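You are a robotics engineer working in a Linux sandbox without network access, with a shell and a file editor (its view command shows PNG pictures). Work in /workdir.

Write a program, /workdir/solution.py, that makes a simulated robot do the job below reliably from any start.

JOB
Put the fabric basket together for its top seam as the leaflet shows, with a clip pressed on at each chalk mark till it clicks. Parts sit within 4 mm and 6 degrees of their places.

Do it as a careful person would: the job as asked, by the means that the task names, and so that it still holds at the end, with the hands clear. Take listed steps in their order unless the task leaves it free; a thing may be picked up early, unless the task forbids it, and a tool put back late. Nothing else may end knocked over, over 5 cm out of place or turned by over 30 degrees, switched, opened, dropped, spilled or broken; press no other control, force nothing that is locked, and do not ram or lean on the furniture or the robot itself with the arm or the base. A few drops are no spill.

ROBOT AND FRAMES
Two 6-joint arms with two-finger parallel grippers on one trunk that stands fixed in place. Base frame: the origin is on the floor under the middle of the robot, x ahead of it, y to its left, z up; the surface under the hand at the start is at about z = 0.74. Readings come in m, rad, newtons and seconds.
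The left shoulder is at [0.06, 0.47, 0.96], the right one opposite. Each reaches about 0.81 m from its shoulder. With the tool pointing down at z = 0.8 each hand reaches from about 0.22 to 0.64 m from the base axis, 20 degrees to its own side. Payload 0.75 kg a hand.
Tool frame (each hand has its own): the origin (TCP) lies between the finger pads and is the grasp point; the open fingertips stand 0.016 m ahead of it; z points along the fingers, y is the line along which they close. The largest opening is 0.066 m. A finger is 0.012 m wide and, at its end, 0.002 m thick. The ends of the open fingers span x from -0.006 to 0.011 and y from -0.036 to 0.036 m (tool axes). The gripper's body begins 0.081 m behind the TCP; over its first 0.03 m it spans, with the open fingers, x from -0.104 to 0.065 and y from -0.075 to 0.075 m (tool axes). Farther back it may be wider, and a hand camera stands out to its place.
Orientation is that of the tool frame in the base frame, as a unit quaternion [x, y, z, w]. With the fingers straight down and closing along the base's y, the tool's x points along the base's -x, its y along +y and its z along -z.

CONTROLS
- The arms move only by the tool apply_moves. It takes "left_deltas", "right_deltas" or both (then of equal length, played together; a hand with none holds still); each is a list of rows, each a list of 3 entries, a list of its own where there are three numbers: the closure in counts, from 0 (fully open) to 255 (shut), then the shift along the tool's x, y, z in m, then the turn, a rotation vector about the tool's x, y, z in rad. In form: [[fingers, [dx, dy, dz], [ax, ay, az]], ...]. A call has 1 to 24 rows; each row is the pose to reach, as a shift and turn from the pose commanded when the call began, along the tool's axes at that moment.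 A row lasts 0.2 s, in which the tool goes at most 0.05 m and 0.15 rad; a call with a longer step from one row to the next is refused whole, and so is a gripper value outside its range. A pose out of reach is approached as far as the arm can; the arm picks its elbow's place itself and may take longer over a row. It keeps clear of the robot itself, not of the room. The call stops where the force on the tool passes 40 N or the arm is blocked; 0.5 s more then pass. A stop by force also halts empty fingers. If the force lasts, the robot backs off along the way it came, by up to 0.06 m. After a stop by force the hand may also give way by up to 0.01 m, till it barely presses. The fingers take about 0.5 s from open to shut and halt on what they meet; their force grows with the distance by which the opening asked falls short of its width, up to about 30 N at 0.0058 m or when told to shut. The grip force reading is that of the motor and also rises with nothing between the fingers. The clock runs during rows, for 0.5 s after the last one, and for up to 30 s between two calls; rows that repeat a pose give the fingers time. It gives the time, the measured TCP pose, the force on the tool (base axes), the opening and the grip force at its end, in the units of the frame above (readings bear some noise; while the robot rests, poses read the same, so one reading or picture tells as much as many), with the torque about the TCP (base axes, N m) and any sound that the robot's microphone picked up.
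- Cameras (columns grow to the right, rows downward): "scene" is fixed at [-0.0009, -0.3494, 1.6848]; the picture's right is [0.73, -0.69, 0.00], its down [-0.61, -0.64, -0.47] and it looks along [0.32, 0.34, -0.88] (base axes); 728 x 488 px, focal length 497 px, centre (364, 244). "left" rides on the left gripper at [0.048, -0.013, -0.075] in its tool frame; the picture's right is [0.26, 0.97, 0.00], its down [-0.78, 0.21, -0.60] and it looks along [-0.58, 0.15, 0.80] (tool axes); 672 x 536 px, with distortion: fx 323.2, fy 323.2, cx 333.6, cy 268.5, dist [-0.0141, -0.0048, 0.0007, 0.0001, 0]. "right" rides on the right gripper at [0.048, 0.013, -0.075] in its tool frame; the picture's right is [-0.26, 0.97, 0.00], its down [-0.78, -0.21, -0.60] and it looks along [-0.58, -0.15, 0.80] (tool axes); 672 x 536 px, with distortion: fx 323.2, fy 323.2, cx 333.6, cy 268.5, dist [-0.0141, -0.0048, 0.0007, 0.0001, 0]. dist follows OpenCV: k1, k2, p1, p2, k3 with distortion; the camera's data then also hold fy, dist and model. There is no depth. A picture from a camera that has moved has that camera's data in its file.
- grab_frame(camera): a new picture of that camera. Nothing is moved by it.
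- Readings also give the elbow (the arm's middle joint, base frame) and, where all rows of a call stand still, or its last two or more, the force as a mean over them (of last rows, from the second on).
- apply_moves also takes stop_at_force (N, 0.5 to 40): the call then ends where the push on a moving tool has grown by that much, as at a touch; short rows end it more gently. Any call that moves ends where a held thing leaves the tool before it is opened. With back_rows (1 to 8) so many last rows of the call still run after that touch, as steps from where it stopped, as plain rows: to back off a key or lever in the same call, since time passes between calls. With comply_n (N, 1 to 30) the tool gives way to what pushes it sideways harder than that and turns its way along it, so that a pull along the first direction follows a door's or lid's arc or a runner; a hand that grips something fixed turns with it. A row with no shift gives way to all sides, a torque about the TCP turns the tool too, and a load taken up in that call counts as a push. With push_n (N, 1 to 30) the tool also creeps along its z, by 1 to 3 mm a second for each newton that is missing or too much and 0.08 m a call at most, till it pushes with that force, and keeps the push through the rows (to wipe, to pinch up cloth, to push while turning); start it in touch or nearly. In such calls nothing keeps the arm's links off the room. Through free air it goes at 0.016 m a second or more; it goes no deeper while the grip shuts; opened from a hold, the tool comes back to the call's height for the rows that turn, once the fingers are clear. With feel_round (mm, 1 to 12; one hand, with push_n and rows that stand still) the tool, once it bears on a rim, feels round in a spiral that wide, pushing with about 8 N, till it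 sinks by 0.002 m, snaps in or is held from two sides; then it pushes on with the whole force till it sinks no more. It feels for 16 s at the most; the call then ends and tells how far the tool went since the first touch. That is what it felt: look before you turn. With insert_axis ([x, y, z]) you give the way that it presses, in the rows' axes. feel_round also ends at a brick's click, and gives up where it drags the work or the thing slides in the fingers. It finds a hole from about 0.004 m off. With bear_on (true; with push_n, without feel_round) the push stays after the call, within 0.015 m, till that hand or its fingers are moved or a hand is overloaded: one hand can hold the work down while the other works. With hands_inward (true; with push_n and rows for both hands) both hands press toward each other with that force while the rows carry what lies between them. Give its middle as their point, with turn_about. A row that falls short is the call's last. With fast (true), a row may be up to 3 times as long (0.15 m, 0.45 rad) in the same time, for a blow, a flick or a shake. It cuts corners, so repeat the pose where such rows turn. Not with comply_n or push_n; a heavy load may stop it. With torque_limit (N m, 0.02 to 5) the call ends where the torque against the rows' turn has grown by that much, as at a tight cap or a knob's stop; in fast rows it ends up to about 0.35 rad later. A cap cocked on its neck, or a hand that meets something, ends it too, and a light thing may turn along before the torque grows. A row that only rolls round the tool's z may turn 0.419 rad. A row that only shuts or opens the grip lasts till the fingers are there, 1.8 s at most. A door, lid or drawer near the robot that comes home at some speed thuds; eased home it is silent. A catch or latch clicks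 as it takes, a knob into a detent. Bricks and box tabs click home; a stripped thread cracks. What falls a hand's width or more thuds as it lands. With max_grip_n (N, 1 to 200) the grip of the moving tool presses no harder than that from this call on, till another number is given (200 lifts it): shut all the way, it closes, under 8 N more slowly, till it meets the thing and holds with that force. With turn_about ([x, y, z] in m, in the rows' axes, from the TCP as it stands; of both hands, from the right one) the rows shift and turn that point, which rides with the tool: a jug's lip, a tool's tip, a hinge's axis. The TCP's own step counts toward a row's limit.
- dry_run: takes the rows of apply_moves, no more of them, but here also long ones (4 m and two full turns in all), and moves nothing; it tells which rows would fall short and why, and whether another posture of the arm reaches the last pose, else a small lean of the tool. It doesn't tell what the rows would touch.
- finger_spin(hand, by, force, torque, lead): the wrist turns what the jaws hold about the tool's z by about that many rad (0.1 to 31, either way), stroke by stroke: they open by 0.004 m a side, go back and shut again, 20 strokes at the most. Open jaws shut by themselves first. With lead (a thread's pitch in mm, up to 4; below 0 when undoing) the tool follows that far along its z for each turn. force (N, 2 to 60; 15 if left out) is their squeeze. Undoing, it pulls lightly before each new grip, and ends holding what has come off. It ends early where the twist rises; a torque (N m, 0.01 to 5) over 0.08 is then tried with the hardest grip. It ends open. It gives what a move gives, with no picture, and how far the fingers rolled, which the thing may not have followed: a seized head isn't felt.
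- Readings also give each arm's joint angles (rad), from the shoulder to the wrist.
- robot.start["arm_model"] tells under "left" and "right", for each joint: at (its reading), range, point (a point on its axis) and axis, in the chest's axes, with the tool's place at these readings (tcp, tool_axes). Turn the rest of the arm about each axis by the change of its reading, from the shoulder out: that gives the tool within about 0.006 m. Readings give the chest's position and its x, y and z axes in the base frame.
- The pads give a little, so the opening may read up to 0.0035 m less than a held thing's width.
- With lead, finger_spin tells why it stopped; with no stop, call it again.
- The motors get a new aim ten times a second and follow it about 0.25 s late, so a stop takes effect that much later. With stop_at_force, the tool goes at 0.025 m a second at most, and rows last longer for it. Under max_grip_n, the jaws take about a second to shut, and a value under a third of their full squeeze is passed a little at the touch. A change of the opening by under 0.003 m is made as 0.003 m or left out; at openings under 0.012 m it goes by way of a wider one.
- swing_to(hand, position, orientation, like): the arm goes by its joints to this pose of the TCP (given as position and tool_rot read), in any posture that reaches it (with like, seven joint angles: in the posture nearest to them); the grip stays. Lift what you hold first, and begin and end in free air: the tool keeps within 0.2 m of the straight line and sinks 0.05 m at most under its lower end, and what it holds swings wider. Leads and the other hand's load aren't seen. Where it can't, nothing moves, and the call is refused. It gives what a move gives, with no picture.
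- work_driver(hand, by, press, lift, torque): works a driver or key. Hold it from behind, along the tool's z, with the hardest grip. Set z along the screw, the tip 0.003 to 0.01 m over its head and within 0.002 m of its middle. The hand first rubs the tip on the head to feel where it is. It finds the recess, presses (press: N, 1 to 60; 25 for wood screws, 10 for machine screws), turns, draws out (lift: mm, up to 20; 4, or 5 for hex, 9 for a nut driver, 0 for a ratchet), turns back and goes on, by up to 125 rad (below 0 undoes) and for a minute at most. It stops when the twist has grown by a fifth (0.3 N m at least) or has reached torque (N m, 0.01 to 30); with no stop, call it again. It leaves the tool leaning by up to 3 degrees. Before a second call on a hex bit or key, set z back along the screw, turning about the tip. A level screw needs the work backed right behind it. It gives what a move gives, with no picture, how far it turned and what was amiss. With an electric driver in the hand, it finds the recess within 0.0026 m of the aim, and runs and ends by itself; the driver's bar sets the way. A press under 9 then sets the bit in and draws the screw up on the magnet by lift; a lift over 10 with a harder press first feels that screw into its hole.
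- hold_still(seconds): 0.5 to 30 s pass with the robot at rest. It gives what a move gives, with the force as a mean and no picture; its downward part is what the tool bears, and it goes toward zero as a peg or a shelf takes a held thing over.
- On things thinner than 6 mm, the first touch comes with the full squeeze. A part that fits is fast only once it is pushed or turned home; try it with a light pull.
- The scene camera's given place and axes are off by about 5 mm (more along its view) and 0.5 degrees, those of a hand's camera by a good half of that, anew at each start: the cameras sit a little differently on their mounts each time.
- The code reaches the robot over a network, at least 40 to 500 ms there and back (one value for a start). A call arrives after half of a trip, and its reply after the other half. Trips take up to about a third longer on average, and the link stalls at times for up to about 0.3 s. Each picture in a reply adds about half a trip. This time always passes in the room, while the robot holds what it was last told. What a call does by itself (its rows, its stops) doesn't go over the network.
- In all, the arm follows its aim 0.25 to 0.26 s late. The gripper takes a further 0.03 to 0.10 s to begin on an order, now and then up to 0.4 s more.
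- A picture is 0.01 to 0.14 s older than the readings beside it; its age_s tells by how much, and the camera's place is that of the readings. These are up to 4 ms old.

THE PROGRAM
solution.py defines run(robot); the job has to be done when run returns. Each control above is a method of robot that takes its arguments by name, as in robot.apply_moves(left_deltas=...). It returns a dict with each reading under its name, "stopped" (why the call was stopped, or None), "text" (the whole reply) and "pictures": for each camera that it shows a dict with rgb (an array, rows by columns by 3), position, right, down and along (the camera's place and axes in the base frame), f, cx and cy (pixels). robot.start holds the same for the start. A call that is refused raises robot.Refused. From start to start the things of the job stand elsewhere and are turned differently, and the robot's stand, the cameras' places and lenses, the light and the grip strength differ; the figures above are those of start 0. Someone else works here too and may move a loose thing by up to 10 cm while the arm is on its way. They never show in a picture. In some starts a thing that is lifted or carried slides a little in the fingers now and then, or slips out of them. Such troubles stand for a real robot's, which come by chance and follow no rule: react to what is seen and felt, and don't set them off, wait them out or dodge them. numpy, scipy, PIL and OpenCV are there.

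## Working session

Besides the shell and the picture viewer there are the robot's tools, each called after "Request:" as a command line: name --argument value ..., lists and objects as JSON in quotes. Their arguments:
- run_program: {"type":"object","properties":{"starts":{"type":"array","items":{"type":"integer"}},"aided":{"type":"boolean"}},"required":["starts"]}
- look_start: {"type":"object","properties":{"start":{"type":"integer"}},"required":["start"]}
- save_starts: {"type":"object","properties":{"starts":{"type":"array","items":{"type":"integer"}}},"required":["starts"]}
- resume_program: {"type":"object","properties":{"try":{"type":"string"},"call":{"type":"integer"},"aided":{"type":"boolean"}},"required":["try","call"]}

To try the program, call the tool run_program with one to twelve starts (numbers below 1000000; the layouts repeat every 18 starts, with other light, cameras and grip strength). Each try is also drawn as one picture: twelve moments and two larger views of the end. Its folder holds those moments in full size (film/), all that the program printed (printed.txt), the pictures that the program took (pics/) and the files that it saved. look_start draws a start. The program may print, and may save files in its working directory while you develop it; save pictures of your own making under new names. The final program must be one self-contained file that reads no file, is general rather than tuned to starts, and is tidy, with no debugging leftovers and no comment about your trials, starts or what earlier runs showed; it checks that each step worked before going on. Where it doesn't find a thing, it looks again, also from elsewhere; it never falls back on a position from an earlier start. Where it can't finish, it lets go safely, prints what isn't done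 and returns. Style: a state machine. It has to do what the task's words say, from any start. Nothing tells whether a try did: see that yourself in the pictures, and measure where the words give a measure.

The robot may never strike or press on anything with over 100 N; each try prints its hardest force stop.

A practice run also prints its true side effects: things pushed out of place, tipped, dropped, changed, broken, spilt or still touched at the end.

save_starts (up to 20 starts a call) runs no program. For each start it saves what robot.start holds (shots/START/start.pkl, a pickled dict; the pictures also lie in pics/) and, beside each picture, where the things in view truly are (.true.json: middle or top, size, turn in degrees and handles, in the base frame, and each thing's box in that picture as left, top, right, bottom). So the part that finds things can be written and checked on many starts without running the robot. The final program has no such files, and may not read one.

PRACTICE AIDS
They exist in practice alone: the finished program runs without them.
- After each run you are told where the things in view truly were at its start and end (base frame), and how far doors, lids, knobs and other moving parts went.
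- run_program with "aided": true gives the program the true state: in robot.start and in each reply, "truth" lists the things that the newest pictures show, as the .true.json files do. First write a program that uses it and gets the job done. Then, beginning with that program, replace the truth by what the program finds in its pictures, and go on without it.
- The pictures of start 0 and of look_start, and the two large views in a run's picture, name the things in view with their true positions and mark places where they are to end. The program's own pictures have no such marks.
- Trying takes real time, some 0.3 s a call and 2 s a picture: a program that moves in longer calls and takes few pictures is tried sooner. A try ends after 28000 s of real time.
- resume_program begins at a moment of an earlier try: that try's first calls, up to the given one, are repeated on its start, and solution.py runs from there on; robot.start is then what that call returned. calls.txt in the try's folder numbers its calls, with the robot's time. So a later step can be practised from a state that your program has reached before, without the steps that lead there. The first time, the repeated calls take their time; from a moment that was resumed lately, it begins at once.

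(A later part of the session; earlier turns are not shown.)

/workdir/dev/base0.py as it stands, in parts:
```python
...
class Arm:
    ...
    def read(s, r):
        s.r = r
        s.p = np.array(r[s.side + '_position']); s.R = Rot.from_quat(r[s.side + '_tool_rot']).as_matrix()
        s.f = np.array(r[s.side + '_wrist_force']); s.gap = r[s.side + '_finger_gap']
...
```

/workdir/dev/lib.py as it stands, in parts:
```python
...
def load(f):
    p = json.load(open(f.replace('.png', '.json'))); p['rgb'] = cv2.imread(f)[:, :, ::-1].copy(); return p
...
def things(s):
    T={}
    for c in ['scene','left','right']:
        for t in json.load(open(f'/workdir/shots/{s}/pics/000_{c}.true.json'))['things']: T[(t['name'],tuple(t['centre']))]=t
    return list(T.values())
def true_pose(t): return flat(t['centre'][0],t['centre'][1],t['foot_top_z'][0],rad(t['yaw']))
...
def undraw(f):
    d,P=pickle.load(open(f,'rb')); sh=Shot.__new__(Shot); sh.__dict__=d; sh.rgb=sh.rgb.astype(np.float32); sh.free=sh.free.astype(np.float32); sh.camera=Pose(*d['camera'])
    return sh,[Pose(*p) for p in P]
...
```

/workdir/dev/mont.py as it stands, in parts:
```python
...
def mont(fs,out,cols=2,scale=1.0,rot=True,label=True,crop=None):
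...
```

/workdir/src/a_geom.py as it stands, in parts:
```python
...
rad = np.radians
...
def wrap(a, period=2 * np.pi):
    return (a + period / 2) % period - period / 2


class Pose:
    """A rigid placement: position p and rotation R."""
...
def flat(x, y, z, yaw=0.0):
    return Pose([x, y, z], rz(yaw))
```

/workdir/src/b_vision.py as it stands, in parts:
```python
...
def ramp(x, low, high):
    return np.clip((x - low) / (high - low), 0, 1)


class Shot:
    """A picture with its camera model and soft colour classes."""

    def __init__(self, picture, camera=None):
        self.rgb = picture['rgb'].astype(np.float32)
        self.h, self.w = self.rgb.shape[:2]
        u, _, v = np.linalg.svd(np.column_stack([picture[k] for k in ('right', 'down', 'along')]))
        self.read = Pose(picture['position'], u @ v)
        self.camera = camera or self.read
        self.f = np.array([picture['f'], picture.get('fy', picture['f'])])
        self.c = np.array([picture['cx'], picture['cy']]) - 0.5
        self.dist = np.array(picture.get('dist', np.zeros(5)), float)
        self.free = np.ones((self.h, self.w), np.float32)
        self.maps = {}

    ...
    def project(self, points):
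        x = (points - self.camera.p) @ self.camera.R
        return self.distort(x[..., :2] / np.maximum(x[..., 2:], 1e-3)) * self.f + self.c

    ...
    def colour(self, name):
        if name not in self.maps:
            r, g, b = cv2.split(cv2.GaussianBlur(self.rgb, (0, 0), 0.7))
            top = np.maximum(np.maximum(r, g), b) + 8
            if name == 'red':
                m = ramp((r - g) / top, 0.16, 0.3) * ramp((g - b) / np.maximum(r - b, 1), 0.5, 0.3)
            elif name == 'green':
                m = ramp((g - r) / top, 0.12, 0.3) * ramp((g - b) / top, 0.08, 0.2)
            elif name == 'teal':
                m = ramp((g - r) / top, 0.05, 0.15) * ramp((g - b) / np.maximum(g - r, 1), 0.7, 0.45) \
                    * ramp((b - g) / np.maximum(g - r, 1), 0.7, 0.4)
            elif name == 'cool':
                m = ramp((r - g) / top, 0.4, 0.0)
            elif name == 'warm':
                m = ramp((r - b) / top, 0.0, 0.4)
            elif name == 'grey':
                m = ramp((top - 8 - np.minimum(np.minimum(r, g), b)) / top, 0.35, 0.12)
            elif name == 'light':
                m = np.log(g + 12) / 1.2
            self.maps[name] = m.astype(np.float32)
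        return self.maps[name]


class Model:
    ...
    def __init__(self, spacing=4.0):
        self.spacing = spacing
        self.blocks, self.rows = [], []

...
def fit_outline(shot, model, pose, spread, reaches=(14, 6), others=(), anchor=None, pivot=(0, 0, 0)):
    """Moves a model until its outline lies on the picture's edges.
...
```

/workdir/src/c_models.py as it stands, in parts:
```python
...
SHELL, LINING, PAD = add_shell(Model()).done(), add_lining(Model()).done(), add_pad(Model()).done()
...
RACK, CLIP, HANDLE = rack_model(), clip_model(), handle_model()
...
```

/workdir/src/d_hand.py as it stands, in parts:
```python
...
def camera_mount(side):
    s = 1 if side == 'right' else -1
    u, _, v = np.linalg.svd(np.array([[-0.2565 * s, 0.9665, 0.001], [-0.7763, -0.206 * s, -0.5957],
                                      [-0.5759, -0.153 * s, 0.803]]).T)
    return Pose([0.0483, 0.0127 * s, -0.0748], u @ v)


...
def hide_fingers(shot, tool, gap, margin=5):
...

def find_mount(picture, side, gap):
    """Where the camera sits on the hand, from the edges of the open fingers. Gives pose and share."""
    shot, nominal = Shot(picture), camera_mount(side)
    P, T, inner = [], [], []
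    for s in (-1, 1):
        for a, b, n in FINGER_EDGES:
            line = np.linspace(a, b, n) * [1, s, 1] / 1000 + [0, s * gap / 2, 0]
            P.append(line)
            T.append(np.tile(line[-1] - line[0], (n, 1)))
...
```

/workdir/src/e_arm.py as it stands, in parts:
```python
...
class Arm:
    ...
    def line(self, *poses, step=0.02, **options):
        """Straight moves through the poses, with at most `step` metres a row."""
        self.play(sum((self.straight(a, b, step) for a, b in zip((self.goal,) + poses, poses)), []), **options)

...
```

View /workdir/v/a.png

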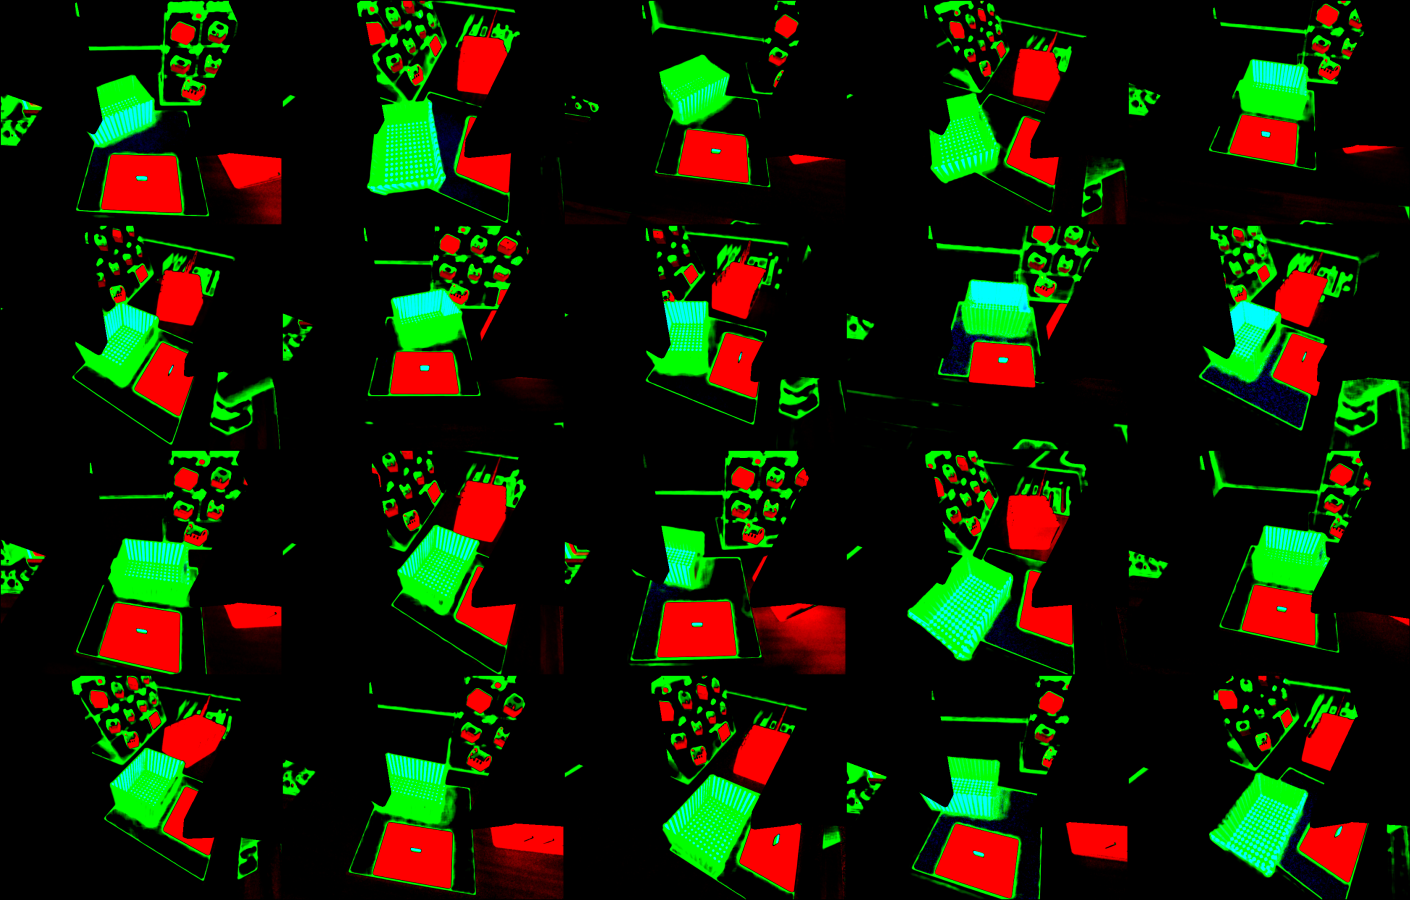

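```bash
cd /workdir; python - <<'E'
s=open('src/b_vision.py').read()
s=s.replace("""    def __init__(self, picture, camera=None):
        self.rgb = picture['rgb'].astype(np.float32)
""","""    def __init__(self, picture, camera=None, balance=(1, 1, 1)):
        self.rgb = picture['rgb'] * np.array(balance, np.float32)
""")
a=s.index("            elif name == 'teal':"); b=s.index("            elif name == 'cool':")
s=s[:a]+"""            elif name == 'stripes':
                level = np.log(r + 15)
                slope = np.hypot(cv2.Sobel(level, -1, 1, 0), cv2.Sobel(level, -1, 0, 1))
                busy = cv2.medianBlur(np.clip(400 * slope, 0, 255).astype(np.uint8), 11)
                m = ramp(busy, 32.0, 70.0) * ramp(cv2.GaussianBlur((r - b) / top, (0, 0), 2), 0.27, 0.17)
            elif name == 'felt':
                m = ramp((r - b) / top, 0.2, 0.05)
"""+s[b:]
s+='''

CORNERS = np.array([[x, y, z] for x in (-0.5, 0.5) for y in (-0.5, 0.5) for z in (0, 1)])
BOX_EDGES = np.array([(a, b) for a in range(8) for b in range(a) if a ^ b in (1, 2, 4)])


def box_sums(shot, images, size, places, level):
    """Sums of quarter-size images over the silhouettes of an upright box at many places (x, y, yaw), in m2."""
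    c = CORNERS * size
    cos, sin = np.cos(places[:, 2:]), np.sin(places[:, 2:])
    corners = np.stack([places[:, :1] + cos * c[:, 0] - sin * c[:, 1], places[:, 1:2] + sin * c[:, 0] + cos * c[:, 1],
                        level + c[:, 2] + 0 * cos], -1)
    depth = (corners - shot.camera.p) @ shot.camera.R[:, 2]
    at = (shot.project(corners) / 4).astype(np.float32)
    h, w = images[0].shape
    top, bottom = np.clip(at[..., 1].min(1), 0, h - 0.01), np.clip(at[..., 1].max(1), 0, h - 0.01)
    rows = top[:, None] + (bottom - top)[:, None] * np.linspace(0.04, 0.96, 12, dtype=np.float32)
    a, b = at[:, BOX_EDGES[:, 0], None], at[:, BOX_EDGES[:, 1], None]
    t = (rows[:, None] - a[..., 1]) / (b[..., 1] - a[..., 1] + 1e-4)
    x, crossed = a[..., 0] + t * (b[..., 0] - a[..., 0]), (t >= 0) & (t <= 1)
    left = np.clip(np.where(crossed, x, w).min(1), 0, w).round().astype(int)
    right = np.maximum(np.clip(np.where(crossed, x, 0).max(1), 0, w).round().astype(int), left)
    scale = (bottom - top) * (4 * depth.mean(1) / shot.f[0]) ** 2 * (depth.min(1) > 0.03)
    totals = [np.pad(image.cumsum(1), ((0, 0), (1, 0))) for image in images]
    return [(total[rows.astype(int), right] - total[rows.astype(int), left]).mean(1) * scale for total in totals]


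def search_box(shots, colour, size, level, around, reach, count=3):
    """The likeliest places of an upright box of some colour, within reach of a point."""
    size, halo = np.array(size), np.array([0.04, 0.04, 0.03])
    images = [[cv2.resize(m, None, fx=0.25, fy=0.25, interpolation=cv2.INTER_AREA)
               for m in (shot.colour(colour) * shot.free, shot.free)] for shot in shots]

    def merit(places):
        total = 0
        for shot, pair in zip(shots, images):
            inside, area = box_sums(shot, pair, size, places, level)
            wide, = box_sums(shot, pair[:1], size + halo, places, level - 0.015)
            total = total + inside - 0.4 * area - 0.5 * (wide - inside)
        return total

    def grid(xs, yaws):
        return np.stack(np.meshgrid(xs, xs, yaws), -1).reshape(-1, 3)

    places = grid(np.arange(-reach, reach + 0.01, 0.025), rad(np.arange(0, 180, 22.5))) + [around[0], around[1], 0]
    merits, found = merit(places), []
    for _ in range(count):
        best = places[merits.argmax()]
        merits[(np.hypot(*(places - best)[:, :2].T) < 0.06) & (np.abs(wrap(places[:, 2] - best[2], np.pi)) < 0.6)] = -1
        for step in (0.008, 0.003):
            near = best + grid(np.arange(-2, 3) * step, np.arange(-2, 3) * step * 15)
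            best = near[merit(near).argmax()]
        found.append(flat(best[0], best[1], level, best[2]))
    return found
'''
open('src/b_vision.py','w').write(s)
E
cat > dev/t26.py <<'E'
exec(open('/workdir/dev/lib.py').read())
ST=(1,2,4,5,6,7,8,9,11,12,13,15)
def get(s,n): return undraw(glob.glob(f'runs/013_start{s}/d{n:03d}*.pkl')[0])[0]
for s in ST:
    T={t['name']:true_pose(t) for t in things(s)}
    rack=[t for t in things(s) if t['name']=='basket handle'][0]['centre']; rack=flat(rack[0]-0.012,-0.21 if min(abs(rack[1]+0.138),abs(rack[1]+0.282))<0.01 else -0.26,0.74)
    o=[]
    for name,ns,col,size,lev,model,tr in (('shell',(5,),'red',(0.19,0.14,0.1),0.74,SHELL,T['basket shell']),('lining',(6,7),'stripes',(0.18,0.13,0.096),0.748,LINING,T['striped lining']),
        ('pad',(6,7),'red',(0.167,0.117,0.004),0.748,PAD,T['base pad']),('rack',(2,4),'felt',(0.28,0.28,0.008),0.74,RACK,rack)):
        shots=[get(s,n) for n in ns]; t0=time.time()
        c=search_box(shots,col,size,lev,{'rack':(0.45,-0.25),'shell':(0.45,0.05)}.get(name,(0.45,0.35)),0.25)
        if name=='rack': c=[flat(*p.p,wrap(p.yaw,np.pi/2)) for p in c]
        t1=time.time()-t0
        fits=[fit_outline(shots[0],model,p,(0.02,0.02,0.015,0.05,0.05,0.1),(25,12,5)) for p in c]
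        o.append(f"{name} {(c[0].p-tr.p)[:2]*1000} {np.degrees(wrap(c[0].yaw-tr.yaw,np.pi)):.0f} "+' '.join(f"{f.share:.2f}/{f.count}" for f in fits))
    np.set_printoptions(precision=0); print(s,' | '.join(o))
E
python dev/t26.py
```

```text
1 shell [-10.  -3.] 5 1.00/223 1.00/223 0.17/45 | lining [ -1. -19.] -1 0.96/141 0.73/141 0.92/135 | pad [ -9. -22.] -10 1.00/188 0.29/55 1.00/188 | rack [315. 232.] 41 0.01/1 0.01/1 0.05/5
2 shell [ 7. -0.] -6 0.94/262 0.15/45 0.33/90 | lining [-11.   7.] -6 0.94/177 0.58/127 0.54/119 | pad [ 1. 26.] 1 1.00/188 0.13/24 1.00/188 | rack [ -2. -18.] -3 0.73/235 0.73/235 0.08/25
4 shell [12. -8.] -3 0.96/228 0.34/79 0.14/37 | lining [-1.  3.] 6 0.92/184 0.93/186 0.38/82 | pad [ 6. 11.] 0 1.00/188 1.00/188 1.00/188 | rack [-4.  8.] 0 0.70/230 0.70/230 0.10/31
5 shell [ 3. 20.] 3 0.98/232 0.24/59 0.34/87 | lining [-18.  17.] -7 0.94/209 0.50/99 0.52/101 | pad [-4. -2.] 5 1.00/188 1.00/188 0.12/23 | rack [-4.  1.] 7 0.72/229 0.72/229 0.26/60
6 shell [ 18. -16.] -4 0.98/221 0.32/88 0.20/56 | lining [5. 8.] -5 0.96/192 0.46/102 0.48/106 | pad [13. 13.] 5 1.00/188 1.00/188 1.00/188 | rack [-196. -246.] 14 0.25/54 0.25/54 0.23/52
7 shell [-8. -5.] 2 0.98/230 0.15/38 0.97/229 | lining [ -3. -19.] 3 0.89/197 0.43/98 0.43/92 | pad [ -9. -20.] 3 1.00/188 1.00/188 0.30/56 | rack [-7. -9.] -3 0.77/268 0.77/268 0.07/25
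8 shell [37. -0.] 6 0.45/114 0.18/47 0.24/54 | lining [-3.  9.] 4 0.78/96 0.32/46 0.83/103 | pad [-4.  3.] 4 1.00/188 1.00/188 0.13/24 | rack [  6. -18.] -4 0.76/262 0.76/262 0.14/12
9 shell [4. 1.] 17 0.97/232 0.97/231 0.26/70 | lining [-13.   5.] -4 0.95/165 0.95/164 0.42/90 | pad [-5.  4.] -2 1.00/176 1.00/176 1.00/176 | rack [ -7. -26.] -3 0.72/232 0.72/232 0.06/21
11 shell [ 7. -3.] -5 0.99/235 0.13/37 0.19/52 | lining [-4.  5.] -2 0.93/148 0.38/60 0.39/65 | pad [-0. 12.] 3 1.00/188 1.00/188 1.00/188 | rack [ 1. -1.] -3 0.77/272 0.77/272 0.09/31
12 shell [-6. -1.] -0 1.00/233 0.18/45 0.17/37 | lining [ -5. -11.] -2 0.82/142 0.48/77 0.69/118 | pad [ -5. -12.] -1 0.99/187 0.99/187 0.10/18 | rack [7. 2.] -3 0.74/253 0.74/253 0.07/22
13 shell [-8.  9.] 1 0.99/235 0.18/43 0.29/77 | lining [-15.  -5.] 0 0.90/179 0.31/52 0.26/45 | pad [-8. -5.] 2 1.00/188 1.00/188 0.14/26 | rack [ 46. -21.] -25 0.11/33 0.11/33 0.74/236
15 shell [ -4. -15.] 6 0.99/231 0.21/55 0.33/85 | lining [  9. -21.] -1 0.87/175 0.33/76 0.41/68 | pad [ -3. -32.] -2 1.00/176 0.16/28 1.00/176 | rack [13. -5.] -3 0.74/255 0.74/255 0.11/36
```

```bash
cd /workdir; python - <<'E'
s=open('src/b_vision.py').read()
s=s.replace("m = ramp((r - b) / top, 0.2, 0.05)","m = ramp((r - b) / top, 0.2, 0.05) * ramp(g / np.percentile(g[self.free > 0], 70), 0.85, 0.65)")
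s=s.replace("""            elif name == 'green':""","""            elif name == 'deep red':
                m = self.colour('red') * ramp((r - g) / top, 0.15, 0.45)
            elif name == 'green':""")
open('src/b_vision.py','w').write(s)
s=open('src/d_hand.py').read()
s=s.replace('''def find_mount(''','''def white_balance(picture, side):
    """The gains that give the open fingers their usual grey."""
    shot = Shot(picture, camera_mount(side))
    hide_fingers(shot, Pose(), 0.066, 0)
    grey = np.median(shot.rgb[cv2.erode(1 - shot.free, np.ones((15, 15))) > 0.5], 0) + 1
    return np.clip(np.array([1.06, 1, 0.97]) * grey[1] / grey, 0.85, 1.15) ** 0.8


def find_mount(''')
open('src/d_hand.py','w').write(s)
s=open('dev/t26.py').read()
s=s.replace("def get(s,n): return undraw(glob.glob(f'runs/013_start{s}/d{n:03d}*.pkl')[0])[0]","""def get(s,n):
    sh=undraw(glob.glob(f'runs/013_start{s}/d{n:03d}*.pkl')[0])[0]; side='right' if n<5 else 'left'
    sh.rgb*=white_balance(load(f'runs/013_start{s}/pics/000_{side}.png'),side).astype(np.float32); return sh""").replace("'red'","'deep red'")
open('dev/t26.py','w').write(s)
E
python dev/t26.py
```

```text
1 shell [-10.  -3.] 5 1.00/223 0.25/62 0.19/53 | lining [ -1. -19.] -1 0.96/140 0.71/109 0.92/135 | pad [ -9. -22.] -10 1.00/188 0.29/55 1.00/188 | rack [-229.  199.] 11 0.13/18 0.13/18 0.74/242
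2 shell [18. -3.] -6 0.94/262 0.20/51 0.32/88 | lining [-11.   7.] -6 0.94/177 0.47/76 0.62/101 | pad [ 7. 20.] 1 1.00/188 1.00/188 1.00/188 | rack [-26. -18.] -4 0.73/235 0.73/235 0.41/133
4 shell [12. -8.] -3 0.95/225 0.34/79 0.95/226 | lining [-1.  3.] 6 0.93/185 0.93/186 0.37/80 | pad [ 6. 11.] 0 1.00/188 1.00/188 1.00/188 | rack [-5.  2.] 0 0.71/231 0.71/231 0.09/28
5 shell [-2. 19.] -1 0.98/232 0.24/59 0.34/87 | lining [-18.  17.] -7 0.94/210 0.49/98 0.53/104 | pad [-4. -0.] 5 1.00/188 1.00/188 0.13/25 | rack [-4. -2.] 4 0.72/229 0.72/229 0.08/24
6 shell [ 21. -16.] -2 0.99/224 0.32/88 0.20/56 | lining [5. 8.] -5 0.96/192 0.47/104 0.50/111 | pad [16.  7.] 2 1.00/188 1.00/188 1.00/188 | rack [  9. -12.] 0 0.72/237 0.72/237 0.10/31
7 shell [ -8. -15.] 4 0.98/230 0.14/36 0.09/25 | lining [ -3. -19.] 3 0.89/197 0.28/57 0.42/95 | pad [ -9. -20.] 3 1.00/188 1.00/188 0.30/56 | rack [-12.   2.] 2 0.77/268 0.77/268 0.11/36
8 shell [40.  1.] 7 0.45/116 0.36/87 0.34/82 | lining [-3.  9.] 4 0.79/97 0.37/54 0.77/96 | pad [-3.  8.] 5 1.00/188 1.00/188 0.24/46 | rack [  7. -20.] -7 0.76/263 0.76/263 0.45/138
9 shell [ 4. -0.] 17 0.97/231 0.97/231 0.12/28 | lining [-13.   5.] -4 0.96/166 0.95/164 0.43/91 | pad [-5.  4.] -2 1.00/176 1.00/176 1.00/176 | rack [ -9. -34.] -4 0.72/232 0.72/232 0.08/28
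11 shell [ 7. -3.] -7 0.99/235 0.23/54 0.19/51 | lining [-4.  5.] -2 0.92/147 0.62/117 0.53/122 | pad [ 6. 15.] 3 1.00/188 1.00/188 1.00/188 | rack [ 1. -1.] -3 0.77/272 0.77/272 0.07/25
12 shell [-5. -1.] 1 1.00/233 0.18/47 0.17/39 | lining [ -5. -11.] -2 0.82/142 0.47/75 0.77/140 | pad [ -5. -12.] -1 0.99/187 0.99/187 0.09/17 | rack [7. 2.] -3 0.74/254 0.74/254 0.13/41
13 shell [-11.   5.] 1 0.99/235 0.26/48 0.99/235 | lining [-15.  -5.] 0 0.90/179 0.29/45 0.27/49 | pad [-8. -5.] 2 1.00/188 0.14/26 1.00/188 | rack [10.  5.] 13 0.42/136 0.42/136 0.31/99
15 shell [ -1. -20.] 6 0.99/231 0.25/64 0.15/34 | lining [  9. -21.] -1 0.86/173 0.42/96 0.39/66 | pad [ -3. -32.] 3 1.00/176 0.14/24 1.00/176 | rack [ 7. -1.] -2 0.74/253 0.74/253 0.07/25
```

```bash
cd /workdir; cat > dev/t27.py <<'E'
exec(open('/workdir/dev/lib.py').read())
ims=[]
for s in (1,2,4,6,9,13):
    sh,_=undraw(f'runs/013_start{s}/d001_right.pkl')
    xs=np.arange(0.15,0.85,0.002); ys=np.arange(-0.3,-0.85,-0.002); X,Y=np.meshgrid(xs,ys)
    at=sh.project(np.stack([X,Y,0.74+0*X],-1)).astype(np.float32); im=cv2.remap(sh.rgb[:,:,::-1].astype(np.uint8),at,None,cv2.INTER_LINEAR)
    for y in np.arange(-0.35,-0.8,-0.05): v=int((-0.3-y)/0.002); cv2.line(im,(0,v),(350,v),(0,255,255)); cv2.putText(im,f'{y:.2f}',(0,v-2),0,0.35,(0,0,255))
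    cv2.putText(im,str(s),(300,20),0,0.6,(0,0,255)); ims.append(im)
mont(ims,'v/a.png',3,1,False)
E
python dev/t27.py
```

```text
(no output)
```

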